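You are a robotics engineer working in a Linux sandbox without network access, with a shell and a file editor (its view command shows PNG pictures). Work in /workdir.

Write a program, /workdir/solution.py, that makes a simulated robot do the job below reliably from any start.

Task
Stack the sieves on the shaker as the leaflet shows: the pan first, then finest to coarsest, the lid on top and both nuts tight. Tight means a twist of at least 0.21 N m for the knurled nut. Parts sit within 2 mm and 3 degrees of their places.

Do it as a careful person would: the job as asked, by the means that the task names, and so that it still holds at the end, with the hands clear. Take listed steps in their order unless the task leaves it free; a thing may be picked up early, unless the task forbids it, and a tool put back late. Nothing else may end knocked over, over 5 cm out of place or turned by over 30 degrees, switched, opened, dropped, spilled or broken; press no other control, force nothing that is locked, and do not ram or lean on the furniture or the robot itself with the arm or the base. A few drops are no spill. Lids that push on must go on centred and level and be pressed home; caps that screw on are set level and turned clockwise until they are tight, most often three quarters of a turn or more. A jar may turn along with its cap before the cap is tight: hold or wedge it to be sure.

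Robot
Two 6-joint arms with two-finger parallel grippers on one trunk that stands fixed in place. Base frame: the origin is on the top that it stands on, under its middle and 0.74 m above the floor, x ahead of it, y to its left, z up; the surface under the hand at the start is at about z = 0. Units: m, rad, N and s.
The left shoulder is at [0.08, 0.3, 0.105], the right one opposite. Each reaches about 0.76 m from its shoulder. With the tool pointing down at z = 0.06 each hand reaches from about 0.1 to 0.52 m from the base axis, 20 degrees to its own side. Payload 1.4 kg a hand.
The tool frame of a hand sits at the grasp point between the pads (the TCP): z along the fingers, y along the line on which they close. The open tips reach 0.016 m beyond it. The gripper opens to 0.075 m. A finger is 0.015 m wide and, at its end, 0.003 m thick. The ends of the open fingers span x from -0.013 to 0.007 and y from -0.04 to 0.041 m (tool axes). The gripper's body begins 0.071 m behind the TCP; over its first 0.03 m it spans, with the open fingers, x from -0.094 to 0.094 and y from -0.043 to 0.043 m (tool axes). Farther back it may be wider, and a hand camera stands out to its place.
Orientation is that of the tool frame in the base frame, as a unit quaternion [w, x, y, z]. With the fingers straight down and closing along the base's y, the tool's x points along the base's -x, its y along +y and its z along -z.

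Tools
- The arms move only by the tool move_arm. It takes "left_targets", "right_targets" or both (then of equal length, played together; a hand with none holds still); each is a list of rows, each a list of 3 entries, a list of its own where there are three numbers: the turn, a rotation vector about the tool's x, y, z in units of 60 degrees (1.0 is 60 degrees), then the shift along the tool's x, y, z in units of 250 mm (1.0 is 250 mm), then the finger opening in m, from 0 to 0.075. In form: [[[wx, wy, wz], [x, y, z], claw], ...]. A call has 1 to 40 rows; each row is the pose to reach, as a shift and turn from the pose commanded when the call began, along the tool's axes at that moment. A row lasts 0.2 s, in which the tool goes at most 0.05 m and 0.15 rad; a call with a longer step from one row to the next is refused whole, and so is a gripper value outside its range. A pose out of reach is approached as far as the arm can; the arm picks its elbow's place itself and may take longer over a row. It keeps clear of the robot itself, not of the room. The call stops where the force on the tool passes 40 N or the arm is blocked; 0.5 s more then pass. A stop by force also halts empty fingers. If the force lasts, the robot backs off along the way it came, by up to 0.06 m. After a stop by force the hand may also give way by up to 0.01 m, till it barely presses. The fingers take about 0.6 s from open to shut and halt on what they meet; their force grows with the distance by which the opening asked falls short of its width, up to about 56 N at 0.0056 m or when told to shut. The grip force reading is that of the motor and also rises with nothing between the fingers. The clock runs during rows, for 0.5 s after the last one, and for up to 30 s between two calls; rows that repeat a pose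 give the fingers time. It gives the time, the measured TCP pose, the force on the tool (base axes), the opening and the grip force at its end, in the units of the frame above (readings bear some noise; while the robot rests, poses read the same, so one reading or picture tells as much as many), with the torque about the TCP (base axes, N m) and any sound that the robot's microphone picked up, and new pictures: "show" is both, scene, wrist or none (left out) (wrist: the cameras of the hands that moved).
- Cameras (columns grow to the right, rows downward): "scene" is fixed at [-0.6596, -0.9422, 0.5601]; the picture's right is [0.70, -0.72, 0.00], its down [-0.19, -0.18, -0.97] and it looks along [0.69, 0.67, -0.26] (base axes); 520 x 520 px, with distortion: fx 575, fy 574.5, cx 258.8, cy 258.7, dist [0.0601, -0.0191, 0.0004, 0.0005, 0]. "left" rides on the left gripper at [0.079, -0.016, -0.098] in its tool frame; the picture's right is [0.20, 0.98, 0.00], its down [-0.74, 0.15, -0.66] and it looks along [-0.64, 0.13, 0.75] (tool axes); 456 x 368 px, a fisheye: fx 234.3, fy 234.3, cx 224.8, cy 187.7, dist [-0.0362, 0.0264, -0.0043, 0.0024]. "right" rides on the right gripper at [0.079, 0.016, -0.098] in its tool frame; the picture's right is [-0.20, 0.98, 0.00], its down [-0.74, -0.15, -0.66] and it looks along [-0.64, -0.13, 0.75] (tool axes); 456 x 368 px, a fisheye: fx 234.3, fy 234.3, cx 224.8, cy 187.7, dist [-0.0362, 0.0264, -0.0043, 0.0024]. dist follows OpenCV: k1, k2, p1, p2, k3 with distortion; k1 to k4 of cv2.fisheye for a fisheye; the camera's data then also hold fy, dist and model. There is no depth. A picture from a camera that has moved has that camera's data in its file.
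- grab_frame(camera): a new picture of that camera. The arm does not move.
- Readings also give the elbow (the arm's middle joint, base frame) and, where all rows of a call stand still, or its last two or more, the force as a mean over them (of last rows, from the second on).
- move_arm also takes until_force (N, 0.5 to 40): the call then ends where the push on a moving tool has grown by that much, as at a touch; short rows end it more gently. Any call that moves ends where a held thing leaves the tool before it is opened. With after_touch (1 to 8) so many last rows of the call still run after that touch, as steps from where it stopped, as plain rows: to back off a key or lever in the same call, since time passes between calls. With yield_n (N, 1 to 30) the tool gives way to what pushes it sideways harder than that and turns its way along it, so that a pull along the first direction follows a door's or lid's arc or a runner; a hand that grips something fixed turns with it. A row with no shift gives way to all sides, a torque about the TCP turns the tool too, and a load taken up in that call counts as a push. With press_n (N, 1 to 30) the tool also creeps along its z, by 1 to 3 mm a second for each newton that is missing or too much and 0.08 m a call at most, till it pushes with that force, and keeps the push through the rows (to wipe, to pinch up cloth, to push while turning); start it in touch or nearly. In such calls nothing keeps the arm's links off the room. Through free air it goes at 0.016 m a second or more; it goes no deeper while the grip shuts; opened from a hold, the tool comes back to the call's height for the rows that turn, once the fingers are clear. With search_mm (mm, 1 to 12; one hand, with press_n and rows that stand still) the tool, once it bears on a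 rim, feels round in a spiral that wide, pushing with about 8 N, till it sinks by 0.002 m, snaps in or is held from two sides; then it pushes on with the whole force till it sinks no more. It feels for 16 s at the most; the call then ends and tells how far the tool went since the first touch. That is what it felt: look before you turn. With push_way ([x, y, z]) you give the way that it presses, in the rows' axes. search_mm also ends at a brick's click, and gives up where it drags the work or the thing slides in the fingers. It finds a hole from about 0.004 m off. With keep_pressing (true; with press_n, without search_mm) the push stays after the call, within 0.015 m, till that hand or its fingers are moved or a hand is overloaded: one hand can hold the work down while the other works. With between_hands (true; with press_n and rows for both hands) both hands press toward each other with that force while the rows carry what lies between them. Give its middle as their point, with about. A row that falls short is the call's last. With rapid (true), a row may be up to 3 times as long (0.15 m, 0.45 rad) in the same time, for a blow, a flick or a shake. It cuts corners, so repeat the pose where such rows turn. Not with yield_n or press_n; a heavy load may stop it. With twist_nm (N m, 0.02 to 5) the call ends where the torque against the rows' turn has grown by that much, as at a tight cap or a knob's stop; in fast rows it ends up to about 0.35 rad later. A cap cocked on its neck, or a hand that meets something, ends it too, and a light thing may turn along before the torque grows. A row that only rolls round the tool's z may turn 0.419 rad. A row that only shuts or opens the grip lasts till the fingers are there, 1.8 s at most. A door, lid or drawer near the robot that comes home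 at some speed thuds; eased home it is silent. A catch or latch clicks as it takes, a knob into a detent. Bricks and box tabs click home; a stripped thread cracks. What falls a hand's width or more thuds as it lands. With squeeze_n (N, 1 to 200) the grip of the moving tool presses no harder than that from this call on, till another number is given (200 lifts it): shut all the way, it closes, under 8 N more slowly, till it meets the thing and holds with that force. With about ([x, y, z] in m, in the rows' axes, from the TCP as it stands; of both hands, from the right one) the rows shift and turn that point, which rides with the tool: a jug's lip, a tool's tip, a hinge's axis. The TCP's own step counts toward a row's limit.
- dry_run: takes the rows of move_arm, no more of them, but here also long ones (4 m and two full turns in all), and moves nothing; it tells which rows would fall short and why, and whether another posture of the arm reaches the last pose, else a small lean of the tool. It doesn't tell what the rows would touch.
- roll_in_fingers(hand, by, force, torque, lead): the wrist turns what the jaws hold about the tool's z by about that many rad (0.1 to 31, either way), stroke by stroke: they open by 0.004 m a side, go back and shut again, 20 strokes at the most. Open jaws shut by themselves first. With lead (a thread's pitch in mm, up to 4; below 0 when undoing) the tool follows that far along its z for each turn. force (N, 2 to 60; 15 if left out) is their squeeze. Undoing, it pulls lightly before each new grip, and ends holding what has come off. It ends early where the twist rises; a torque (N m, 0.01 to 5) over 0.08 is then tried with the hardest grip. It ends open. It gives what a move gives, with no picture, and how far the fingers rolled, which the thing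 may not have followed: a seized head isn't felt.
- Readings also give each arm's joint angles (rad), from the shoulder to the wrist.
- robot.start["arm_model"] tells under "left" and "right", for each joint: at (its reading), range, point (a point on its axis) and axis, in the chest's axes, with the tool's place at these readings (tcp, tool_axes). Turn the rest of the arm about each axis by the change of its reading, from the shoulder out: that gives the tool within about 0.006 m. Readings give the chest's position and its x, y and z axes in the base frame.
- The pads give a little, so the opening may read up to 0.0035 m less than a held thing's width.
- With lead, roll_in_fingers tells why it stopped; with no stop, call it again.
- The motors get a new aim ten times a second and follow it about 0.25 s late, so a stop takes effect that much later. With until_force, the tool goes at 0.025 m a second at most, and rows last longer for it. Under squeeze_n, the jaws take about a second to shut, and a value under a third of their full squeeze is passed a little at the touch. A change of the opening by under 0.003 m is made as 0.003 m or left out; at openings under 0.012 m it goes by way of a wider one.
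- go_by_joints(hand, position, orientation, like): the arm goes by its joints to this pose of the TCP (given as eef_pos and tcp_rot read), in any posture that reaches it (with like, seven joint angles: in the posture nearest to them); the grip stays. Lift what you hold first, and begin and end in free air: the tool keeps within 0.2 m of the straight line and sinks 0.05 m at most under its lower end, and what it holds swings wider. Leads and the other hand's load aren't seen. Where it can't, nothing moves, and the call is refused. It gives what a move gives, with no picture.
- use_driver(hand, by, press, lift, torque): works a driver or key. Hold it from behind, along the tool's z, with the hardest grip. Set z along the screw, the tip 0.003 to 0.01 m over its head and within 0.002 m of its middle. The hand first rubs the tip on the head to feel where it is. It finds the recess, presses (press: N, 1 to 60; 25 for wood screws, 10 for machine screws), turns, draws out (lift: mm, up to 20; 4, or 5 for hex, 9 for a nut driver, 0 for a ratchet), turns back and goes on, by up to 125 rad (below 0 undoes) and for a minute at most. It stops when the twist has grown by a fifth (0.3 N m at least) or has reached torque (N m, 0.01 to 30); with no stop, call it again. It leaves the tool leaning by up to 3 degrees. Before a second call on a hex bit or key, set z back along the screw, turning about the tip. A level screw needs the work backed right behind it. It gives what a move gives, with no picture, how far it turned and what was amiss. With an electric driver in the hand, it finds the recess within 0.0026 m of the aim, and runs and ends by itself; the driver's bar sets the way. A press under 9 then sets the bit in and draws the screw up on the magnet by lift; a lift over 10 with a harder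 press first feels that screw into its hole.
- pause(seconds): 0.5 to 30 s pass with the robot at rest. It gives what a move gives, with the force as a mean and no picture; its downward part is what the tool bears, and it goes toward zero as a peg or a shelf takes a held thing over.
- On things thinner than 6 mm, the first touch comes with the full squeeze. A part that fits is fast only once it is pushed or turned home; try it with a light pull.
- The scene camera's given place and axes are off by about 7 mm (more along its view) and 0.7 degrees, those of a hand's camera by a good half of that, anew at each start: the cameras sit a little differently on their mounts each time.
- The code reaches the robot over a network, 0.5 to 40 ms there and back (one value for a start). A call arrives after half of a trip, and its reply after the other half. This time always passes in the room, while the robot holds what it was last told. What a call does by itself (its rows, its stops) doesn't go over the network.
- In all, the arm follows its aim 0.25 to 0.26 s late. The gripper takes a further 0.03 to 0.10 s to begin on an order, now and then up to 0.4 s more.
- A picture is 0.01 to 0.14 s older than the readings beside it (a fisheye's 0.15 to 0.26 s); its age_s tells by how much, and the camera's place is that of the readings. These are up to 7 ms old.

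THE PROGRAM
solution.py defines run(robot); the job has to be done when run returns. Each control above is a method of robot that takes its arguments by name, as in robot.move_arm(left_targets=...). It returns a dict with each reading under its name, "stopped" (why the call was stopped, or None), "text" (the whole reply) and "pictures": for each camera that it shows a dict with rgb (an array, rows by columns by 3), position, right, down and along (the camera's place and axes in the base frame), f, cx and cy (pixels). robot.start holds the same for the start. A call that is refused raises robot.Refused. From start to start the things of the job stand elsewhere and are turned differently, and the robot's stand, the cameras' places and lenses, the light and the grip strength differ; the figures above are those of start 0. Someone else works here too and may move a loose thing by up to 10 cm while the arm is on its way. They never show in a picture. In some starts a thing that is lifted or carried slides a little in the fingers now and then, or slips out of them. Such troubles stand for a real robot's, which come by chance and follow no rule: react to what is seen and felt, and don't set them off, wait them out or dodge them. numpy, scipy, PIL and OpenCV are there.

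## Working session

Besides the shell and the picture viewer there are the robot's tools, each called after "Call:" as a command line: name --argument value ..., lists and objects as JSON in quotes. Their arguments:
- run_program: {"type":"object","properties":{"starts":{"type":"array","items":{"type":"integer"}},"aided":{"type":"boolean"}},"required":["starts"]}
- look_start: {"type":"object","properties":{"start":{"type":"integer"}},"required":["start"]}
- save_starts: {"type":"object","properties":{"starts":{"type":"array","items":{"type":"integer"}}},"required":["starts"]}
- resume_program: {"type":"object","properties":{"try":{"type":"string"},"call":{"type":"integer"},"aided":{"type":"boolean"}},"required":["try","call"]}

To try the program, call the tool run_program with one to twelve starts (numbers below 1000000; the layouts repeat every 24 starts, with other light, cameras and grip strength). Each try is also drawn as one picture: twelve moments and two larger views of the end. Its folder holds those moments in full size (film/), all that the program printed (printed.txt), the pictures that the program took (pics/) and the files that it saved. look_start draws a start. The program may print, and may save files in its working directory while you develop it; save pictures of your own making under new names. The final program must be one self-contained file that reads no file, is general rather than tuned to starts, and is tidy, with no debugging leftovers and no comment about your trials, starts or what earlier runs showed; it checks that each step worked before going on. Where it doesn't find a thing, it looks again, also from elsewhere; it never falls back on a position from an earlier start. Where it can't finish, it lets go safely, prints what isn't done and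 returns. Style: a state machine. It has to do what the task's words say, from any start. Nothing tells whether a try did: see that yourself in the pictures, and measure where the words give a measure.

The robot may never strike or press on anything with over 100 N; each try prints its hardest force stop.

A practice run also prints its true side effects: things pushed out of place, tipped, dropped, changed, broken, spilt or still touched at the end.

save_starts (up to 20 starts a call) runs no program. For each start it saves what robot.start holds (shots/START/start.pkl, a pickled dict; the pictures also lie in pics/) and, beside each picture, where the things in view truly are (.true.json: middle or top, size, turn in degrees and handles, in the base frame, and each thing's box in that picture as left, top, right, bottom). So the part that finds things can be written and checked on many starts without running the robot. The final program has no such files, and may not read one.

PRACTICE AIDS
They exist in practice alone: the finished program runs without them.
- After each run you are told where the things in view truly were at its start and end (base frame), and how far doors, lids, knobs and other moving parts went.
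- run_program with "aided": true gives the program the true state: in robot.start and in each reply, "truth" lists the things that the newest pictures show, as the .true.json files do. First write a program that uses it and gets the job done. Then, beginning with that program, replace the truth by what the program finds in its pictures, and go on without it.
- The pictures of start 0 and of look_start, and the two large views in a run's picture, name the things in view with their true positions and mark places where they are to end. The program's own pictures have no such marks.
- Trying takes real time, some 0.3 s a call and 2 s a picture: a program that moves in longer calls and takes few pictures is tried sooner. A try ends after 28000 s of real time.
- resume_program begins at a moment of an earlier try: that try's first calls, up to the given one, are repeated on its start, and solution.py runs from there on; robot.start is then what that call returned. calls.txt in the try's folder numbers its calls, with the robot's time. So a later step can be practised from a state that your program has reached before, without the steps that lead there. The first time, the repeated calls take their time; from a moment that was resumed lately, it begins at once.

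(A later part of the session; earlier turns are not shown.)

```bash
cd /workdir; cat dev/src/10_geometry.py dev/src/20_world.py dev/src/30_models.py
```

```text
"""Stack the test sieves on their shaker, put the lid on and tighten both nuts.

The hand cameras fit edge models of the things; one Kalman filter keeps their
poses together with the errors of both arms. A state machine (class Job) finds,
takes, carries and seats one part after the other and checks every step.
"""
from contextlib import suppress
from dataclasses import dataclass

import cv2
import numpy as np
from scipy.spatial.transform import Rotation

# ------------------------------------------------------------------ the things (m)

RINGS = ['pan', 'blue sieve', 'green sieve', 'yellow sieve', 'red sieve', 'black sieve']
NUTS = ['first nut', 'second nut']
PARTS = RINGS + ['lid'] + NUTS
UNNAMED = [f'ring {k + 1}' for k in range(len(RINGS))]  # rings whose colour has not been seen yet

RING_R, RING_H, RING_SKIRT = 0.0519, 0.034, 0.008
LID_R, LID_SKIRT, LID_TOP, KNOB_R, KNOB_TOP = 0.054, 0.006, 0.014, 0.0127, 0.038
BUSH_R, BUSH_TOP = 0.0118, 0.022
NUT_R, NUT_H, COLLAR_R, COLLAR_H = 0.0135, 0.015, 0.008, 0.005
PLATE_X, PLATE_Y, PLATE_FOOT, PLATE_TOP = 0.0608, 0.084, 0.0344, 0.045
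PAN_SEAT, RING_PITCH, LID_SEAT = 0.047, 0.026, 0.205
ROD_Y, ROD_R, ROD_TOP = 0.070, 0.0037, 0.2496
THREAD_START, THREAD_PITCH = 0.2345, 0.00125  # the first is the height of a nut's underside where the thread takes it

# ------------------------------------------------------------------ poses

X, Y, Z = 0, 1, 2
UP = np.array([0.0, 0.0, 1.0])


def turn(axis, angle):
    """Rotation(s) about a coordinate axis as 4x4 matrices."""
    angle = np.asarray(angle, float)
    i, j = (axis + 1) % 3, (axis + 2) % 3
    pose = np.tile(np.eye(4), angle.shape + (1, 1))
    pose[..., i, i] = pose[..., j, j] = np.cos(angle)
    pose[..., j, i] = np.sin(angle)
    pose[..., i, j] = -np.sin(angle)
    return pose


def shift(offset):
    offset = np.asarray(offset, float)
    pose = np.tile(np.eye(4), offset.shape[:-1] + (1, 1))
    pose[..., :3, 3] = offset
    return pose


def rise(height):
    return shift(UP * height)


def inverse(pose):
    return np.linalg.inv(pose)


def carry(pose, points):
    """Points (n, 3) as seen from the parent frame of the pose(s)."""
    return np.asarray(points, float) @ pose[..., :3, :3].swapaxes(-1, -2) + pose[..., None, :3, 3]


def upright(six):
    """Pose(s) from x, y, z, the lean about x and y, and the yaw."""
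    six = np.asarray(six, float)
    return shift(six[..., :3]) @ turn(X, six[..., 3]) @ turn(Y, six[..., 4]) @ turn(Z, six[..., 5])


def six_of(pose):
    return np.r_[pose[:3, 3], Rotation.from_matrix(pose[:3, :3]).as_euler('XYZ')]


def nudge(pose, step):
    """The pose shifted by step[:3] and turned about its own origin by step[3:], in parent axes."""
    moved = shift(pose[:3, 3] + step[:3])
    moved[:3, :3] = Rotation.from_rotvec(step[3:]).as_matrix() @ pose[:3, :3]
    return moved


def step_between(start, end):
    """The step(s) for which nudge(start, step) is end."""
    spin = Rotation.from_matrix(end[..., :3, :3] @ start[..., :3, :3].swapaxes(-1, -2))
    return np.concatenate([end[..., :3, 3] - start[..., :3, 3], spin.as_rotvec()], -1)


def blend(start, end, count):
    step = step_between(start, end)
    return np.array([nudge(start, step * k / count) for k in range(count + 1)])


def lean_of(pose):
    return np.arccos(np.clip(pose[2, 2], -1, 1))


def yaw_of(pose):
    return np.arctan2(pose[1, 0], pose[0, 0])


def wrap(angle, period=2 * np.pi):
    return (angle + period / 2) % period - period / 2


def grid(*axes):
    return np.stack(np.meshgrid(*axes, indexing='ij'), -1).reshape(-1, len(axes))


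def length(vectors):
    return np.linalg.norm(vectors, axis=-1)


# ------------------------------------------------------------------ the arms

SIDES = {'left': 1, 'right': -1}
DOWN = np.diag([-1.0, 1.0, -1.0, 1.0])
UPPER_ARM, FOREARM, WRIST_DROP, SHOULDER_OUT = 0.264, (0.245, 0.060), 0.074, 0.02
WRIST_IN_TOOL = np.array([-0.044, 0.0, -0.1663])
PAD = np.array([0.0, 0.0, 0.008])  # where the fingers bear, in the tool frame
JOINT_LOW = np.array([-2.58, -1.535, 0.035, -1.535, -1.535, -2.059])
JOINT_HIGH = np.array([2.58, 2.059, 3.054, 1.535, 1.535, 2.059])


def other(side):
    return 'left' if side == 'right' else 'right'


def arm_base(side):
    return np.array([0.06, 0.3 * SIDES[side], 0.105])


def bearing(side, point):
    """Direction of a point from the arm's base."""
    base = arm_base(side)
    return np.arctan2(point[..., 1] - base[1], point[..., 0] - base[0])


def camera_mount(side):
    sign = SIDES[side]
    return shift([0.0785, -0.016 * sign, -0.0984]) @ turn(Z, 2.9383 * sign) @ turn(Y, 0.7163) @ turn(Z, -np.pi / 2)


def link_frames(side, q):
    """Frames of the upper arm, forearm, wrist link and tool at joint angles q."""
    upper = shift(arm_base(side)) @ turn(Z, q[..., 0]) @ shift([SHOULDER_OUT, 0, 0]) @ turn(Y, q[..., 1])
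    fore = upper @ rise(UPPER_ARM) @ turn(Y, q[..., 2] - np.pi / 2)
    wrist = fore @ shift([FOREARM[0], 0, FOREARM[1]]) @ turn(Y, q[..., 3] - np.pi / 2)
    tool = wrist @ rise(-WRIST_DROP) @ turn(X, q[..., 4]) @ turn(Z, q[..., 5]) @ DOWN @ shift(-WRIST_IN_TOOL)
    return upper, fore, wrist, tool


def forward(side, q):
    return link_frames(side, q)[-1]


def backward(side, tool):
    """Joint angles for tool pose(s); NaN where the arm is too short."""
    centre = carry(tool, [WRIST_IN_TOOL])[..., 0, :] - arm_base(side)
    swing = np.arctan2(centre[..., 1], centre[..., 0])
    hand = turn(Z, -swing) @ tool @ DOWN
    pitch = np.arctan2(hand[..., 0, 2], hand[..., 2, 2])
    out = length(centre[..., :2]) - SHOULDER_OUT + WRIST_DROP * np.sin(pitch)
    high = centre[..., 2] + WRIST_DROP * np.cos(pitch)
    fore = np.hypot(*FOREARM)
    cosine = (out ** 2 + high ** 2 - UPPER_ARM ** 2 - fore ** 2) / (2 * UPPER_ARM * fore)
    bend = np.arccos(np.where(np.abs(cosine) <= 1, cosine, np.nan))
    shoulder = np.arctan2(out, high) - np.arctan2(fore * np.sin(bend), UPPER_ARM + fore * cosine)
    elbow = bend + np.arctan2(FOREARM[1], FOREARM[0])
    return np.stack([swing, shoulder, elbow, pitch + np.pi - shoulder - elbow,
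                     np.arcsin(np.clip(-hand[..., 1, 2], -1, 1)),
                     np.arctan2(hand[..., 1, 0], hand[..., 1, 1])], -1)


def joint_room(q):
    """How far the joints are from their limits; a stretched elbow counts as a limit."""
    room = np.minimum(q - JOINT_LOW, JOINT_HIGH - q).min(-1)
    return np.nan_to_num(np.minimum(room, (q[..., 2] - 0.45) / 2), nan=-1.0)


def stance_pose(stance):
    """Tool pose(s) from x, y, z, the heading and the tilt of the fingers out of the vertical."""
    stance = np.asarray(stance, float)
    return shift(stance[..., :3]) @ turn(Z, stance[..., 3]) @ turn(Y, -stance[..., 4]) @ DOWN


def stance_of(tool):
    heading = np.arctan2(-tool[0, 1], tool[1, 1])
    ahead = tool[0, 2] * np.cos(heading) + tool[1, 2] * np.sin(heading)
    return np.r_[tool[:3, 3], heading, np.arctan2(ahead, -tool[2, 2])]


# ------------------------------------------------------------------ what is known

WANDER = np.radians([0.2, 0.2, 0.25, 0.3, 0.3, 0.3])  # the share of the joint errors that changes with posture
ON_TABLE = (0.0003, 0.003, 0.003)  # spread of the height and the two leans of a thing that stands on the table


class World:
    """Kalman filter over the errors of the arms and cameras and the poses of the things."""

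    def __init__(self, joints):
        spreads = {}
        for side in SIDES:
            spreads[side, 'zero'] = np.radians([1.0, 1.0, 1.2, 2.5, 2.0, 2.5])
            spreads[side, 'wander'] = WANDER
            spreads[side, 'base'] = [0.006, 0.006, 0.002]
            spreads[side, 'mount'] = [0.004] * 3 + [0.008] * 3
        for name in PARTS + UNNAMED + ['shaker']:
            spreads[name] = [0.0] * 6
        ends = np.cumsum([len(s) for s in spreads.values()])
        self.slot = {key: slice(end - len(s), end) for (key, s), end in zip(spreads.items(), ends)}
        self.mean = np.zeros(ends[-1])
        self.cov = np.diag(np.concatenate(list(spreads.values())) ** 2)
        self.joints = dict(joints)
        self.known = set()
        self.holder = {}  # name: (side, frame in the tool in which its pose is kept)
        self.sites = []  # where things have been seen to stand

    def part(self, key, state=None):
        return (self.mean if state is None else state)[..., self.slot[key]]

    def joint_error(self, side, state=None):
        return self.part((side, 'zero'), state) + self.part((side, 'wander'), state)

    def tool(self, side, state=None):
        return shift(self.part((side, 'base'), state)) @ forward(side, self.joints[side] + self.joint_error(side, state))

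    def joints_for(self, side, tools):
        """The readings at which the tool truly is at these poses."""
        return backward(side, shift(-self.part((side, 'base'))) @ tools) - self.joint_error(side)

    def mount(self, side, state=None):
        return camera_mount(side) @ upright(self.part((side, 'mount'), state))

    def camera(self, side, state=None):
        return self.tool(side, state) @ self.mount(side, state)

    def pose(self, name, state=None):
        pose = upright(self.part(name, state))
        if name in self.holder:
            side, frame = self.holder[name]
            return self.tool(side, state) @ frame @ pose
        return pose

    def in_tool(self, name, state=None):
        return self.holder[name][1] @ upright(self.part(name, state))

    def standing(self, but=()):
        return {name: self.pose(name) for name in sorted(self.known) if name not in self.holder and name not in but}

    def linearise(self, pose_at):
        """A pose that depends on the state, and its derivative by the state."""
        poses = pose_at(self.mean + 1e-6 * np.eye(len(self.mean) + 1, len(self.mean), -1))
        return poses[0], step_between(poses[0], poses[1:]).T / 1e-6

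    def expect(self, pose_at):
        pose, slope = self.linearise(pose_at)
        return pose, slope @ self.cov @ slope.T

    def observe(self, pose_at, measured, weight):
        """Take in a measured pose with the information matrix weight."""
        prior = self.mean.copy()
        for _ in range(3):
            pose, slope = self.linearise(pose_at)
            gain = self.cov @ slope.T @ np.linalg.solve(np.eye(6) + weight @ slope @ self.cov @ slope.T, weight)
            self.mean = prior + gain @ (step_between(pose, measured) + slope @ (self.mean - prior))
        self.cov -= gain @ slope @ self.cov
        self.cov = (self.cov + self.cov.T) / 2

    def arm_moved(self, side, joints):
        distance = length(joints - self.joints[side])
        self.joints[side] = joints
        if distance > 0.003:
            keep, slot = np.exp(-0.04 - distance / 0.8), self.slot[side, 'wander']
            self.mean[slot] *= keep
            self.cov[slot] *= keep
            self.cov[:, slot] *= keep
            self.loosen((side, 'wander'), WANDER * np.sqrt(1 - keep ** 2))

    def loosen(self, key, spread):
        """Allow for a change by this much; that of a held thing is given in the tool's axes."""
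        axes = np.kron(np.eye(2), self.holder[key][1][:3, :3]) if key in self.holder else np.eye(len(spread))
        self.cov[self.slot[key], self.slot[key]] += axes.T @ np.diag(np.square(spread)) @ axes

    def put(self, name, pose, spread):
        """Start afresh on a thing that stands at this pose."""
        slot = self.slot[name]
        self.holder.pop(name, None)
        self.known.add(name)
        self.mean[slot] = six_of(pose)
        self.cov[slot] = self.cov[:, slot] = 0
        self.loosen(name, spread)

    def derive(self, name, pose_at, spread, holder=None):
        """Set a thing's pose (in its holder's frame) to a function of the state."""
        slot = self.slot[name]
        pose, slope = self.linearise(pose_at)
        change = np.eye(len(self.mean))
        change[slot] = slope
        self.cov = change @ self.cov @ change.T
        self.mean[slot] = six_of(pose)
        self.known.add(name)
        self.holder.pop(name, None)
        if holder:
            self.holder[name] = holder
        self.loosen(name, spread)

    def attach(self, name, side, spread, across):
        """The fingers have shut on a thing and drawn its origin to this y of the tool."""
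        frame = inverse(self.tool(side)) @ shift(self.pose(name)[:3, 3])
        self.derive(name, lambda s: inverse(self.tool(side, s) @ frame) @ self.pose(name, s), spread, (side, frame))
        pinched = self.in_tool(name)
        pinched[Y, 3] = across
        self.observe(lambda state: self.in_tool(name, state), pinched, np.diag([0, 0.0004 ** -2, 0, 0, 0, 0]))

    def allow_slide(self, name):
        """A held thing may sink between the pads and pivot about them."""
        into = inverse(self.holder[name][1])
        pivot = np.r_[np.cross(into[:3, Y], self.part(name)[:3] - carry(into, [PAD])[0]), into[:3, Y]]
        ways = np.array([0.003 * np.r_[UP, 0, 0, 0], 0.06 * pivot])
        self.cov[self.slot[name], self.slot[name]] += ways.T @ ways
        self.loosen(name, [0.0002, 0.0001, 0.0002, 0.004, 0, 0.004])

    def detach(self, name, spread):
        self.derive(name, lambda state: self.pose(name, state), spread)

    def rename(self, old, new):
        self.derive(new, lambda state: self.pose(old, state), [0] * 6)
        self.forget(old)

    def forget(self, name):
        self.holder.pop(name, None)
        self.known.discard(name)


# ------------------------------------------------------------------ what the things look like

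# A tint says how brightness, red minus green and green minus blue change towards the inside of an edge.
DARK, BRIGHT, ANY = (-1, 0, 0), (1, 0, 0), (1, 1.5, 1.5)
BRASS, GREYER, DARK_GREY = (-0.3, 0.6, 1.2), (-0.3, -1.2, -1.6), (-0.8, -0.8, -1.1)
BAND_TINT = {'blue sieve': (0, -0.33, -0.94), 'green sieve': (0, -0.73, 0.68), 'yellow sieve': (0, 0.24, 0.97),
             'red sieve': (0, 1, 0), 'black sieve': DARK}
# Radius and height of the circles that show on the rounded edges of the things.
CIRCLES = {
    'bore': [0.0502, 0.0335], 'band top': [0.0519, 0.0328], 'band foot': [0.0519, 0.0089], 'pan top': [0.0518, 0.0332],
    'pan rim': [0.051, 0.0338], 'pan shoulder': [0.0518, 0.0083], 'pan foot': [0.048, 0.0003],
    'disc near': [0.054, 0.0136], 'disc far': [0.0534, 0.0144], 'disc foot': [0.0535, 0.0062],
    'knob top': [0.0117, 0.0384], 'knob foot': [0.0126, 0.0155],
    'bush near': [0.0117, 0.0215], 'bush far': [0.0114, 0.0225], 'bush foot': [0.0115, 0.0069], 'bush bore': [0.0041, 0.022],
    'nut top': [0.0134, 0.015], 'nut foot': [0.0131, 0.0045], 'nut bore': [0.0041, 0.015], 'collar foot': [0.0085, 0.0008],
    'seat bore': [0.0497, 0.0533], 'seat top': [0.0555, 0.0533], 'seat floor': [0.0497, 0.045],
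    'rod top': [0.0029, 0.2491]}
# Outline of a finger in the tool frame, with y counted from its pad.
FINGER_OUTER = np.array([(0.007, 0.0032, 0.0170), (0.007, 0.0080, -0.010), (0.007, 0.0205, -0.040)])
FINGER_INNER = np.array([(0.007, 0.0004, 0.0174), (-0.0057, 0.0, 0.016), (-0.0521, 0.0028, -0.035)])


def solids(name):
    """Upright cylinders (x, y, radius, bottom, top) that make up a thing, in its own frame."""
    if name in NUTS:
        return [(0, 0, NUT_R, COLLAR_H, NUT_H), (0, 0, COLLAR_R, 0, COLLAR_H)]
    if name == 'lid':
        return ([(0, 0, LID_R, LID_SKIRT, LID_TOP), (0, 0, 0.049, 0, LID_SKIRT), (0, 0, KNOB_R, LID_TOP, KNOB_TOP)]
                + [(x, 0, BUSH_R, LID_SKIRT, BUSH_TOP) for x in (-ROD_Y, ROD_Y)])
    if name == 'shaker':
        return [(0, 0, PLATE_X, 0, PLATE_TOP)] + [(0, y, ROD_R, 0, ROD_TOP) for y in (-ROD_Y, ROD_Y)]
    return [(0, 0, RING_R, RING_SKIRT - 0.002, RING_H), (0, 0, 0.049, 0, RING_SKIRT)]


def edge(points, along, inward, tint):
    """Samples of an edge: the point, the stretch that it stands for, the way to the inside (or 0) and the tint."""
    return np.stack(np.broadcast_arrays(points, along, np.asarray(inward, float), np.asarray(tint, float)), 1)


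def line(start, end, inward, tint, count):
    start, end = np.asarray(start, float), np.asarray(end, float)
    along = (end - start) / count
    return edge(start + (np.arange(count)[:, None] + 0.5) * along, along, inward, tint)


def arc(eye, circle, facing, inward, tint, count, centre=(0, 0)):
    """One of the CIRCLES: its near side (facing 1), far side (-1) or all of it (0); inward is (to the axis, up)."""
    radius, height = CIRCLES[circle]
    angle = (np.arange(count) + 0.5) * 2 * np.pi / count
    out = np.c_[np.cos(angle), np.sin(angle), np.zeros(count)]
    points = np.r_[centre, height] + radius * out
    samples = edge(points, np.cross(UP, out) * radius * 2 * np.pi / count, inward[1] * UP - inward[0] * out, tint)
    return samples[facing * (out * (eye - points)).sum(1) >= abs(facing) * 0.08 * length(eye - points)]


def flanks(eye, centre, radius, bottom, top, tint, count=6):
    """The two outlines of an upright cylinder."""
    to_eye = eye[:2] - centre
    spread = np.arccos(min(radius / length(to_eye), 1))
    lines = []
    for angle in np.arctan2(to_eye[1], to_eye[0]) + np.array([spread, -spread]):
        out = np.array([np.cos(angle), np.sin(angle), 0])
        foot = np.r_[centre, 0] + radius * out
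        lines.append(line(foot + bottom * UP, foot + top * UP, -out * (tint != ANY), tint, count))
    return np.vstack(lines)


def ring_edges(name, eye):
    """From afar the near side of the thin rim is one edge only. The pan's wall mirrors the table."""
    close = length(eye) < 0.23
    if name == 'pan' and not close:
        return [arc(eye, 'bore', 0, (1, 0), GREYER, 96)]
    if name == 'pan':
        return [arc(eye, 'bore', 1, (1, 0), DARK_GREY, 96), arc(eye, 'pan top', 1, (0, 1), BRIGHT, 72),
                arc(eye, 'pan rim', -1, (0, 0), ANY, 96), arc(eye, 'pan shoulder', 1, (0, 0), ANY, 72),
                arc(eye, 'pan foot', 1, (0, 0), ANY, 72), flanks(eye, (0, 0), RING_R, 0.009, 0.032, ANY)]
    bore = arc(eye, 'bore', 0 if close else -1, (1, 0), DARK, 96)
    if name in BAND_TINT:
        tint = BAND_TINT[name]
        return [bore, flanks(eye, (0, 0), RING_R, 0.010, 0.032, tint),
                arc(eye, 'band top', 1, (0, -1), tint, 120), arc(eye, 'band foot', 1, (0, 1), tint, 120)]
    return [bore, flanks(eye, (0, 0), RING_R, 0.009, 0.032, ANY),
            arc(eye, 'band top', 1, (0, 0), ANY, 96), arc(eye, 'band foot', 1, (0, 0), ANY, 96)]


def lid_edges(eye):
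    edges = [arc(eye, 'disc near', 1, (0, 1), BRIGHT, 96), arc(eye, 'disc far', -1, (0, 0), ANY, 96),
             arc(eye, 'disc foot', 1, (0, 0), ANY, 72),
             arc(eye, 'knob top', -1, (1, 0), DARK, 30), arc(eye, 'knob foot', 1, (1, 0), DARK, 30),
             flanks(eye, (0, 0), KNOB_R, LID_TOP + 0.003, KNOB_TOP - 0.003, DARK)]
    for centre in (-ROD_Y, 0), (ROD_Y, 0):
        edges += [arc(eye, 'bush near', 1, (0, 1), BRIGHT, 24, centre), arc(eye, 'bush far', -1, (0, 0), ANY, 24, centre),
                  arc(eye, 'bush foot', 1, (0, 0), ANY, 24, centre), arc(eye, 'bush bore', 0, (1, 0), DARK, 16, centre),
                  flanks(eye, centre, BUSH_R, LID_SKIRT + 0.002, BUSH_TOP - 0.002, ANY)]
    return edges


def nut_edges(eye):
    return [arc(eye, 'nut top', -1, (1, 0), BRASS, 40), arc(eye, 'nut foot', 1, (1, 0), BRASS, 40),
            arc(eye, 'collar foot', 1, (1, 0), BRASS, 24), arc(eye, 'nut bore', 0, (1, 0), (-0.5, -0.3, -0.6), 16),
            flanks(eye, (0, 0), NUT_R, COLLAR_H + 0.001, NUT_H - 0.001, BRASS, 4)]


def shaker_edges(eye):
    edges = [arc(eye, 'seat bore', 0, (1, 0), (-2, 0, 0), 72), arc(eye, 'seat top', 1, (1, 0), (2, 0, 0), 72),
             arc(eye, 'seat floor', -1, (1, 0), (2, 0, 0), 72)]
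    corners = np.array([(1, -1), (1, 1), (-1, 1), (-1, -1)]) * [PLATE_X, PLATE_Y]
    for start, end in zip(corners, np.roll(corners, -1, 0)):
        out = np.r_[start + end, 0] / length(start + end)
        height = PLATE_FOOT if out[:2] @ (eye[:2] - start) > 0 else PLATE_TOP
        margin = 0.04 * (end - start)
        edges.append(line([*start + margin, height], [*end - margin, height], -out, DARK, 30))
    for y in (-ROD_Y, ROD_Y):
        edges += [flanks(eye, (0, y), ROD_R, 0.06, ROD_TOP - 0.004, ANY, 45),
                  arc(eye, 'rod top', -1 if eye[2] > ROD_TOP else 1, (0, 0), ANY, 10, (0, y))]
    return edges


def finger_edges(gap):
    edges = []
    for sign in (1, -1):
        outer, inner = ((points + [0, gap / 2, 0]) * [1, sign, 1] for points in (FINGER_OUTER, FINGER_INNER))
        edges += [line(outer[0], outer[1], (0, -sign, 0), DARK, 14), line(outer[1], outer[2], (0, -sign, 0), DARK, 20),
                  line(inner[1], inner[2], (0, sign, 0), DARK, 36), line(inner[0], inner[1], (0, sign, 0), DARK, 6),
                  line(inner[0], outer[0], -UP, DARK, 3)]
    return np.vstack(edges)


def hand_hulls(gap):
    """Convex pieces of the hand that its camera sees, in the tool frame."""
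    cuts = [(-0.013, 0.003, 0.016), (-0.025, 0.007, -0.01), (-0.075, 0.026, -0.052), (-0.088, 0.026, -0.068)]
    rings = np.array([[(x, y + gap / 2, z) for x in (back, 0.008) for y in (0, thick)] for back, thick, z in cuts])
    fingers = [np.vstack(rings[k:k + 2]) * [1, sign, 1] for k in range(3) for sign in (1, -1)]
    return fingers + [grid((-0.09, 0.01), np.linspace(-0.05, 0.05, 5), (-0.063, -0.16))]


def unhidden(points, eye, blocks):
    """Which points can be seen from the eye past the cylinders."""
    free = np.ones(len(points), bool)
    sight = eye - points
    for x, y, radius, bottom, top in blocks:
        first, last = np.sort((np.array([[bottom + 0.0006], [top - 0.0006]]) - points[:, 2]) / sight[:, 2], 0).clip(0, 1)
        offset = points[:, :2] - (x, y)
        nearest = np.clip(-(offset * sight[:, :2]).sum(1) / (sight[:, :2] ** 2).sum(1), first, last)
        free &= (last <= first) | (length(offset + nearest[:, None] * sight[:, :2]) > radius - 0.0006)
    return free


def thing_edges(name, eye):
    """The edges of a thing that show from an eye in its own frame."""
    if name in NUTS:
        edges = nut_edges(eye)
    elif name == 'lid':
        edges = lid_edges(eye)
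    elif name == 'shaker':
        edges = shaker_edges(eye)
    else:
        edges = ring_edges(name, eye)
    edges = np.vstack(edges)
    return edges[unhidden(edges[:, 0], eye, solids(name))]
```

```bash
cd /workdir; cat dev/src/32_view.py dev/src/45_eyes.py
```

```text
# ------------------------------------------------------------------ fitting edges in a picture

FAINT = 0.025  # relative change of brightness per pixel at which an edge counts half


@dataclass
class Fit:
    pose: np.ndarray  # in the camera frame
    weight: np.ndarray  # its information matrix
    middle: np.ndarray  # of the edges that show
    score: float  # the share of these edges that were found
    extent: float  # their length in pixels
    surprise: float  # squared Mahalanobis distance from the expected pose

    @property
    def merit(self):
        return self.score - 0.004 * self.surprise


class View:
    """One fisheye picture of a hand camera."""

    def __init__(self, picture, gains, blur):
        self.focal = np.array([picture['f'], picture.get('fy', picture['f'])])
        self.centre = np.array([picture['cx'], picture['cy']])
        self.dist = picture['dist']
        self.rgb = cv2.GaussianBlur(picture['rgb'].astype(np.float32) * np.float32(gains), (0, 0), blur)
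        red, green, blue = np.moveaxis(self.rgb, 2, 0)
        self.planes = np.dstack([self.rgb.mean(2), red - green, green - blue])
        self.all_pixels = np.dstack(np.mgrid[:red.shape[0], :red.shape[1]][::-1])
        self.valid = length((self.all_pixels - self.centre) / self.focal) < 1.01
        self.valid[:3] = self.valid[-3:] = self.valid[:, :3] = self.valid[:, -3:] = False
        self.blockers = {}  # name: pose in the camera frame
        self.slopes = {}

    def bend(self, angle):
        square = angle * angle
        k1, k2, k3, k4 = self.dist
        return 1 + square * (k1 + square * (k2 + square * (k3 + square * k4)))

    def pixels(self, points):
        aside = np.hypot(points[..., 0], points[..., 1]) + 1e-9
        angle = np.arctan2(aside, points[..., 2])
        return self.centre + self.focal * points[..., :2] * (angle * self.bend(angle) / aside)[..., None]

    def rays(self, pixels):
        offset = (pixels - self.centre) / self.focal
        angle = bent = length(offset) + 1e-9
        for _ in range(6):
            angle = bent / self.bend(angle)
        return np.concatenate([offset * (np.sin(angle) / bent)[..., None], np.cos(angle)[..., None]], -1)

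    def cells(self, pixels):
        rows, columns = self.valid.shape
        return (np.clip(pixels[..., 1] + 0.5, 0, rows - 1).astype(int), np.clip(pixels[..., 0] + 0.5, 0, columns - 1).astype(int))

    def mask_hand(self, mount, gap):
        mask = np.zeros(self.valid.shape, np.uint8)
        for hull in hand_hulls(gap):
            cv2.fillConvexPoly(mask, cv2.convexHull(self.pixels(carry(inverse(mount), hull)).round().astype(np.int32)), 1)
        self.valid &= cv2.dilate(mask, cv2.getStructuringElement(cv2.MORPH_ELLIPSE, (7, 7))) == 0

    def mask_balls(self, centres, radii):
        mask = np.zeros(self.valid.shape, np.uint8)
        for pixel, centre, radius in zip(self.pixels(centres), centres, radii):
            if centre[2] > 0:
                cv2.circle(mask, tuple(pixel.astype(int).tolist()), int(self.focal[0] * radius / length(centre)), 1, -1)
        self.valid &= mask == 0

    def colours(self, points):
        """Brightness, and red minus green and green minus blue as shares of it, at points of the camera frame."""
        planes = self.planes[self.cells(self.pixels(points))]
        return np.concatenate([planes[..., :1], planes[..., 1:] / (planes[..., :1] + 1)], -1)

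    def colours_on(self, name, pose, points):
        """The colours at those points of a thing's frame that show."""
        points = carry(pose, points)
        return self.colours(points[self.shows(points, name)])

    def shows(self, points, but=None):
        """Which points of the camera frame lie in the picture, hidden by neither the hand nor another thing."""
        free = self.valid[self.cells(self.pixels(points))]
        for name, pose in self.blockers.items():
            if name != but and free.any():
                into = inverse(pose)
                free &= unhidden(carry(into, points), into[:3, 3], solids(name))
        return free

    def project(self, edges, pose):
        """Pixels, normals (towards the inside) and pixel lengths of edge samples at the pose(s)."""
        pixels, ahead, inside = (self.pixels(carry(pose, edges[:, 0] + 0.01 * way))
                                 for way in (0, edges[:, 1], 0.01 * edges[:, 2]))
        along = (ahead - pixels) * 100
        stretch = length(along) + 1e-9
        normals = along[..., ::-1] * [1, -1] / stretch[..., None]
        normals *= np.where((normals * (inside - pixels)).sum(-1) < 0, -1, 1)[..., None]
        return pixels, normals, stretch

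    def motion(self, edges, pose, normals):
        """How far each sample moves along its normal for a step of the pose."""
        points = carry(pose, edges[:, 0])
        moved = self.pixels(points + 1e-6 * np.eye(3)[:, None]) - self.pixels(points)
        by_shift = (moved * normals).sum(-1).T / 1e-6
        return np.c_[by_shift, np.cross(points - pose[:3, 3], by_shift)]

    @staticmethod
    def response(slope, edges):
        tinted = slope * edges[:, 3]
        return np.where(edges[:, 2].any(1), tinted.sum(-1).clip(0), length(tinted))

    def match(self, edges, poses, blur):
        """A quick score of how well the edges fit at each of many poses."""
        if blur not in self.slopes:
            soft = cv2.GaussianBlur(self.planes, (0, 0), blur)
            scale = np.hypot(1, blur) / 8 / (soft[..., :1] + 20)
            self.slopes[blur] = [cv2.Sobel(soft, -1, 1 - k, k) * scale for k in (0, 1)]
        scores = []
        for batch in np.array_split(poses, len(poses) // 1000 + 1):
            pixels, normals, stretch = self.project(edges, batch)
            cells = self.cells(pixels)
            right, down = (slope[cells] for slope in self.slopes[blur])
            across = self.response(right * normals[..., :1] + down * normals[..., 1:], edges) ** 2
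            astray = length((down * normals[..., :1] - right * normals[..., 1:]) * edges[:, 3]) ** 2
            each = np.where(self.valid[cells], across / (across + 6 * astray + FAINT ** 2), 0.25)
            scores.append((each * stretch).sum(1) / (stretch.sum(1) + 1e-9))
        return np.concatenate(scores)

    def offsets(self, edges, pixels, normals, reach):
        """For each sample the way along its normal to the likeliest edge, and the trust in it."""
        half = int(np.ceil(5 * reach)) + 2
        way = np.arange(-half, half + 1)[:, None] * 0.5
        along = normals[:, ::-1] * [1, -1]
        profile = sum(cv2.remap(self.planes, np.float32(pixels + way[..., None] * normals + side * along), None,
                                cv2.INTER_LINEAR, borderMode=cv2.BORDER_REPLICATE) for side in (-1.2, 0, 1.2)) / 3
        strength = self.response((profile[2:] - profile[:-2]) / (profile[..., :1].mean(0) + 20), edges)
        before, here, after = strength[:-2], strength[1:-1], strength[2:]
        peak = (here > before) & (here >= after)
        place = way[2:-2] + 0.25 * peak * (before - after) / np.minimum(before - 2 * here + after, -1e-9)
        trust = peak * here ** 2 / (here ** 2 + FAINT ** 2) * np.exp(-0.5 * (place / reach) ** 2)
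        best = (trust * here ** 0.3).argmax(0), np.arange(len(edges))
        return place[best], trust[best]

    def visible(self, name, pose, edges=None):
        edges = thing_edges(name, inverse(pose)[:3, 3]) if edges is None else edges
        return edges[self.shows(carry(pose, edges[:, 0]), name)]

    def share(self, name, pose):
        """How much of a thing's edges the picture would show."""
        edges = thing_edges(name, inverse(pose)[:3, 3])
        stretch = length(edges[:, 1])
        return stretch @ self.shows(carry(pose, edges[:, 0]), name) / (stretch.sum() + 1e-9)

    def refine(self, name, pose, expected, cov, edges=None):
        stiffness = np.linalg.inv(cov + 1e-9 * np.eye(6))
        for reach in (2.5, 1.8, 1.3, 1.0, 0.8, 0.8):
            seen = self.visible(name, pose, edges)
            if len(seen) < 8:
                return None
            pixels, normals, stretch = self.project(seen, pose)
            offset, trust = self.offsets(seen, pixels, normals, reach)
            motion = self.motion(seen, pose, normals)
            weighted = motion.T * trust * np.minimum(stretch / 3, 1) / (1.2 * reach) ** 2
            weight, pull = weighted @ motion, weighted @ offset
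            alone = nudge(pose, np.linalg.solve(weight + np.diag([400] * 3 + [25] * 3), pull))
            pose = nudge(pose, np.linalg.solve(weight + stiffness, pull - stiffness @ step_between(expected, pose)))
        drift = step_between(expected, pose)
        return Fit(alone, weight, carry(pose, seen[:, 0]).mean(0), trust @ stretch / stretch.sum(), stretch.sum(),
                   drift @ stiffness @ drift)

    def fit(self, name, expected, cov, edges=None):
        """Find a thing near its expected pose in the camera frame; None if too little of it shows."""
        seen = self.visible(name, expected, edges)
        if len(seen) < 8:
            return None
        motion = self.motion(seen, expected, self.project(seen, expected)[1])
        root = np.linalg.cholesky(cov + 1e-9 * np.eye(6))
        _, spread, ways = np.linalg.svd(motion @ root / np.sqrt(len(seen)), full_matrices=False)
        starts = [expected]
        if spread[0] > 0.7:
            spread = spread[:4].clip(1e-6)
            pitch = 1.5
            while np.prod(2 * np.floor(3 * spread / pitch) + 1) > 4000:
                pitch *= 1.15
            tries = grid(*[np.arange(-int(3 * s / pitch), int(3 * s / pitch) + 1) * pitch / s for s in spread])
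            tries = tries[length(tries) < 3.3]
            steps = tries @ ways[:4] @ root.T
            poses = shift(expected[:3, 3] + steps[:, :3])
            poses[:, :3, :3] = Rotation.from_rotvec(steps[:, 3:]).as_matrix() @ expected[:3, :3]
            scores = self.match(seen[::len(seen) // 70 + 1], poses, 1.0 if pitch < 2 else 2.0) - 0.004 * length(tries) ** 2
            for _ in range(3):
                best = scores.argmax()
                if scores[best] > 0.15:
                    starts.append(poses[best])
                scores[length((tries - tries[best]) * spread) < 2.2 * pitch] = -1
        fits = [self.refine(name, start, expected, cov, edges) for start in starts]
        return max((fit for fit in fits if fit), key=lambda fit: fit.merit, default=None)


# ------------------------------------------------------------------ finding and following the things

TABLE_COLOUR = np.array([180.0, 155.0, 125.0])
GREY = np.array([0.13, 0.14])  # red minus green and green minus blue of a grey thing, as shares of its brightness
BAND_HUE = {'blue sieve': -2.06, 'green sieve': 2.55, 'yellow sieve': 1.32, 'red sieve': 0.0}
KINDS = {'shaker': ['shaker'], 'lid': ['lid'], 'ring': RINGS + UNNAMED, NUTS[0]: NUTS}
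CIRCLE = turn(Z, np.arange(48) * np.pi / 24)[:, :3, 0]


def footprint(name):
    return {'lid': LID_R, 'shaker': 0.068}.get(name, NUT_R if name in NUTS else RING_R)


def is_brass(colours):
    return (colours[..., 1] > 0.2) & (colours[..., 1] < 0.5) & (colours[..., 2] > 0.36) & (colours[..., 0] > 50)


def white_balance(picture):
    """Gains that give the table its usual colour."""
    pixels = picture['rgb'][:len(picture['rgb']) // 2].reshape(-1, 3).astype(float)
    red, green, blue = pixels.T
    table = pixels[(red > green) & (green > blue) & (blue < 0.9 * red) & (blue > 0.5 * red) & (red > 60)]
    return TABLE_COLOUR / np.median(table, 0) if len(table) > 2000 else np.ones(3)


def levelling_blur(picture):
    """The blur that makes a camera's pictures as soft as those of any other, judged by its strongest edges."""
    grey = picture['rgb'].astype(np.float32).mean(2)
    inside = length(grid(*map(np.arange, grey.shape)) - (picture['cy'], picture['cx'])).reshape(grey.shape) < 0.95 * picture['f']
    fine, coarse = (np.hypot(*np.gradient(cv2.GaussianBlur(grey, (0, 0), blur))) for blur in (0.6, 2.5))
    strong = inside & (coarse > np.percentile(coarse[inside], 98.5))
    ratio = np.median(cv2.dilate(fine, np.ones((3, 3)))[strong] / coarse[strong]) ** 2
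    return np.sqrt(np.clip(0.52 - (6.58 - 0.69 * ratio) / (ratio - 1), 0.35 ** 2, 0.72 ** 2))


def ring_name(view, name, pose):
    """Which ring this is, by the colour of its wall; None if that does not show clearly."""
    eye = inverse(pose)[:3, 3]
    angle, height = grid(np.arctan2(eye[1], eye[0]) + np.linspace(-0.8, 0.8, 33), np.linspace(0.014, 0.028, 5)).T
    wall = view.colours_on(name, pose, np.c_[RING_R * np.cos(angle), RING_R * np.sin(angle), height])
    around = view.colours_on(name, pose, 0.085 * CIRCLE)
    pixels_high = view.focal[0] * 0.024 * (length(eye[:2]) - RING_R) / length(eye - 0.02 * UP) ** 2
    if len(wall) < 60 or len(around) < 10 or pixels_high < 2.5:
        return None
    tint = wall[:, 1:] - GREY
    tint = np.median(tint[np.argsort(-length(tint))[:len(tint) // 3]], 0)
    for candidate, hue in BAND_HUE.items():
        if length(tint) > 0.25 and abs(wrap(np.arctan2(tint[1], tint[0]) - hue)) < 0.3:
            return candidate
    if length(tint) < 0.15 and pixels_high > 5:
        shade, warmth = np.percentile(wall[:, 0], 25) / np.percentile(around[:, 0], 70), np.median(wall[:, 2])
        if shade > 0.6 and warmth > 0.17:
            return 'pan'
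        if shade < 0.56 and warmth < 0.155:
            return 'black sieve'
    return None


def is_convincing(view, name, fit):
    if fit is None or fit.score < (0.57 if name in NUTS else 0.7 if name == 'pan' else 0.62) or fit.surprise > 20:
        return False
    if view.share(name, fit.pose) < (0.3 if name == 'shaker' else 0.5):
        return False
    if name not in NUTS:
        return True
    top, around = (view.colours(carry(fit.pose, points)) for points in (0.009 * CIRCLE + NUT_H * UP, 0.03 * CIRCLE))
    return is_brass(top).mean() > 0.7 and (np.abs(around[:, 2] - 0.22) < 0.08).mean() > 0.5


class Eyes:
    """Looks with the hand cameras and keeps the world up to date."""

    def __init__(self, robot, world):
        self.robot, self.world = robot, world
        pictures = robot.start['pictures']
        self.levels = {side: (white_balance(pictures[side]), levelling_blur(pictures[side])) for side in SIDES}
        self.mounted = set()  # the cameras whose place on the hand has been measured
        self.lost = set(PARTS + UNNAMED + ['shaker'])  # the things whose place is not known now
        self.fixed = {'shaker'}  # the things that nobody moves

    def look(self, side, gap, wanted=(), picture=None):
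        """Follow the things in view and search for those that are gone or wanted; returns the fits by name."""
        world = self.world
        view = View(picture or self.robot.grab_frame(camera=side)['pictures'][side], *self.levels[side])
        if side not in self.mounted and gap > 0.07:
            self.find_fingers(view, side, gap)
        held = [name for name, holder in world.holder.items() if holder[0] == side]
        view.mask_hand(world.mount(side), gap + 0.005 * (gap > 0.01 and bool(held)))
        balls = arm_balls(other(side), world.joints[other(side)])
        view.mask_balls(carry(inverse(world.camera(side)), balls[:, :3]), balls[:, 3])
        lost_before, fits = set(self.lost), {}
        poses = self.place_blockers(view, side)
        telling = {name: view.share(name, pose) ** 2 * footprint(name) / length(pose[:3, 3]) for name, pose in poses.items()}
        for name in sorted(poses, key=lambda n: (n not in held, -telling[n])):
            self.follow(view, side, name, fits)
        sought = (self.lost - lost_before) | (self.lost & set(wanted))
        for kind, names in KINDS.items():
            if sought & set(names):
                self.search(view, side, kind, fits)
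        self.name_rings(view, side, fits)
        return fits

    def place_blockers(self, view, side):
        into = inverse(self.world.camera(side))
        view.blockers = {name: into @ self.world.pose(name) for name in sorted(self.world.known - self.lost)}
        return view.blockers

    def is_loose(self, name):
        return name not in self.fixed and name not in self.world.holder

    def seen_from(self, side, name):
        return lambda state: inverse(self.world.camera(side, state)) @ self.world.pose(name, state)

    def take_in(self, name, pose_at, fit):
        """Pass a fit on to the filter; the smaller a thing is, the less its size in the picture tells of its distance."""
        distance, depth_share = length(fit.middle), 0.04 if name in NUTS else 0.006 if name == 'fingers' else 0.003
        lever = np.eye(6)
        lever[:3, 3:] = np.cross(np.eye(3), fit.pose[:3, 3] - fit.middle).T
        floor = np.diag([(0.0001 + 0.0005 * distance) ** 2] * 3 + [0.005 ** 2] * 3)
        floor[:3, :3] += depth_share ** 2 * np.outer(fit.middle, fit.middle)
        self.world.observe(pose_at, fit.pose, np.linalg.solve(np.eye(6) + fit.weight @ lever @ floor @ lever.T, fit.weight))

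    def find_fingers(self, view, side, gap):
        def pose_at(state):
            return inverse(self.world.mount(side, state))

        fit = view.fit('fingers', *self.world.expect(pose_at), finger_edges(gap))
        if fit and fit.score > 0.75:
            self.take_in('fingers', pose_at, fit)
            self.mounted.add(side)

    def follow(self, view, side, name, fits):
        expected, cov = self.world.expect(self.seen_from(side, name))
        size = view.focal[0] * footprint(name) / length(expected[:3, 3])
        share = view.share(name, expected)
        if share < (0.3 if self.is_loose(name) else 0.15) or size < (6 if name in NUTS else 20):
            return
        fit = view.fit(name, expected, cov)
        if fit and fit.score > (0.4 if name in self.world.holder else 0.5) and fit.surprise < 30 and fit.extent > 30:
            self.take_in(name, self.seen_from(side, name), fit)
            fits[name] = fit
        elif share > 0.55 and self.is_loose(name):
            self.lost.add(name)
        self.place_blockers(view, side)

    def is_free(self, places, kind):
        """Which places lie on the table, away from the robot and from the things whose place is known."""
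        x, y = places.T
        free = (x > -0.02) & (x < 0.66) & (np.abs(y) < 0.8)
        taken = [(np.zeros(2), 0.05)] + [(arm_base(side)[:2], 0.045) for side in SIDES]
        taken += [(pose[:2, 3], footprint(name)) for name, pose in self.world.standing(self.lost).items()]
        for centre, radius in taken:
            free &= length(places - centre) > radius + footprint(kind) - 0.012
        return free

    def scan(self, view, side, kind):
        """The likeliest poses (base frame) of a kind of thing on the table, best first."""
        camera, cov = self.world.expect(lambda state: self.world.camera(side, state))
        into, eye = inverse(camera), camera[:3, 3]
        height = {'shaker': PLATE_TOP, 'ring': 0.028}.get(kind, 0.012)
        doubt = min(int(np.sqrt(cov[3, 3] + cov[4, 4]) / 0.022), 2) * (kind not in NUTS)
        found = []
        for step, blur, closest, farthest in ((4, 2.5, 0, 6 * footprint(kind)), (2, 1.3, 6 * footprint(kind), 0.6)):
            rays = view.rays(view.all_pixels[::step, ::step].reshape(-1, 2)) @ camera[:3, :3].T
            reach = (height - eye[2]) / np.minimum(rays[:, 2], -1e-6)
            sight = (rays * reach[:, None])[(reach > closest) & (reach <= farthest)]
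            sight = sight[self.is_free(eye[:2] + sight[:, :2], kind)]
            if kind in NUTS:
                sight = sight[is_brass(view.colours(sight @ camera[:3, :3]))]
            tiles = np.unique((sight[:, :2] / 0.07).round(), axis=0, return_inverse=True)[1].ravel()
            for tile in np.unique(tiles):
                edges = thing_edges(kind, height * UP - sight[tiles == tile].mean(0))
                edges = edges[length(edges[:, 0, :2]) < 0.056] if kind == 'lid' else edges
                points = np.vstack([sight[tiles == tile] * (1 + 0.045 * k) for k in range(-doubt, doubt + 1)])
                poses = shift(eye + points - height * UP)
                scores = view.match(edges[::len(edges) // 50 + 1], into @ poses, blur)
                found += [(scores[k], poses[k], blur) for k in np.argsort(-scores)[:12] if scores[k] > 0.3]
        peaks = []
        for _, pose, blur in sorted(found, key=lambda entry: -entry[0]):
            if all(length(pose[:2, 3] - peak[:2, 3]) > 0.8 * footprint(kind) for peak in peaks):
                peaks.append(self.best_yaw(view, into, kind, pose, blur))
            if len(peaks) == {'ring': 9, 'shaker': 3, 'lid': 3}.get(kind, 6):
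                break
        return peaks

    @staticmethod
    def best_yaw(view, into, kind, pose, blur):
        if kind not in ('lid', 'shaker'):
            return pose
        tries = []
        for yaw in np.arange(-1.57, 1.57, 0.07) if kind == 'lid' else np.arange(-0.3, 0.31, 0.03):
            poses = shift(grid((-0.003, 0, 0.003), (-0.003, 0, 0.003), (0,))) @ pose @ turn(Z, yaw)
            scores = view.match(thing_edges(kind, inverse(into @ poses[4])[:3, 3]), into @ poses, blur)
            tries.append((scores.max(), poses[scores.argmax()]))
        return max(tries, key=lambda entry: entry[0])[1]

    def search(self, view, side, kind, fits):
        """Take up the things of a kind that stand where nothing was known to be."""
        world = self.world
        for pose in self.scan(view, side, kind):
            missing = [name for name in (UNNAMED if kind == 'ring' else KINDS[kind]) if name in self.lost]
            if not missing or not self.is_free(pose[None, :2, 3], kind)[0]:
                continue
            start = inverse(world.camera(side)) @ pose
            pose = shift(-pose[2, 3] * UP) @ pose
            expected, cov = world.expect(lambda state: inverse(world.camera(side, state)) @ pose)
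            spread = (0.03, 0.03, *ON_TABLE, 0.1)
            axes = np.kron(np.eye(2), expected[:3, :3])
            cov += axes @ np.diag(np.square(spread)) @ axes.T
            name = missing[0]
            for looks in [name] + ['pan'] * (kind == 'ring' and 'pan' not in fits):
                fit = view.fit(looks, start, np.diag([(0.12 * footprint(kind)) ** 2] * 3 + [0.015 ** 2] * 3))
                fit = fit and view.refine(looks, fit.pose, expected, cov)
                if is_convincing(view, looks, fit):
                    break
            else:
                continue
            world.put(name, pose, spread)
            self.take_in(name, self.seen_from(side, name), fit)
            world.sites.append(world.pose(name)[:2, 3])
            self.lost.discard(name)
            self.place_blockers(view, side)
            fits[name] = fit

    def name_rings(self, view, side, fits):
        """Name the rings on the table by their colours; the newest sight of a ring counts."""
        for old in [name for name in fits if name in KINDS['ring'] and self.is_loose(name)]:
            new = ring_name(view, old, view.blockers[old])
            if new and new not in fits and self.is_loose(new):
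                self.world.rename(old, new)
                self.lost = self.lost - {new} | {old}
                fits[new] = fits.pop(old)
                self.place_blockers(view, side)
        for name in self.lost & set(UNNAMED):
            self.world.forget(name)
```

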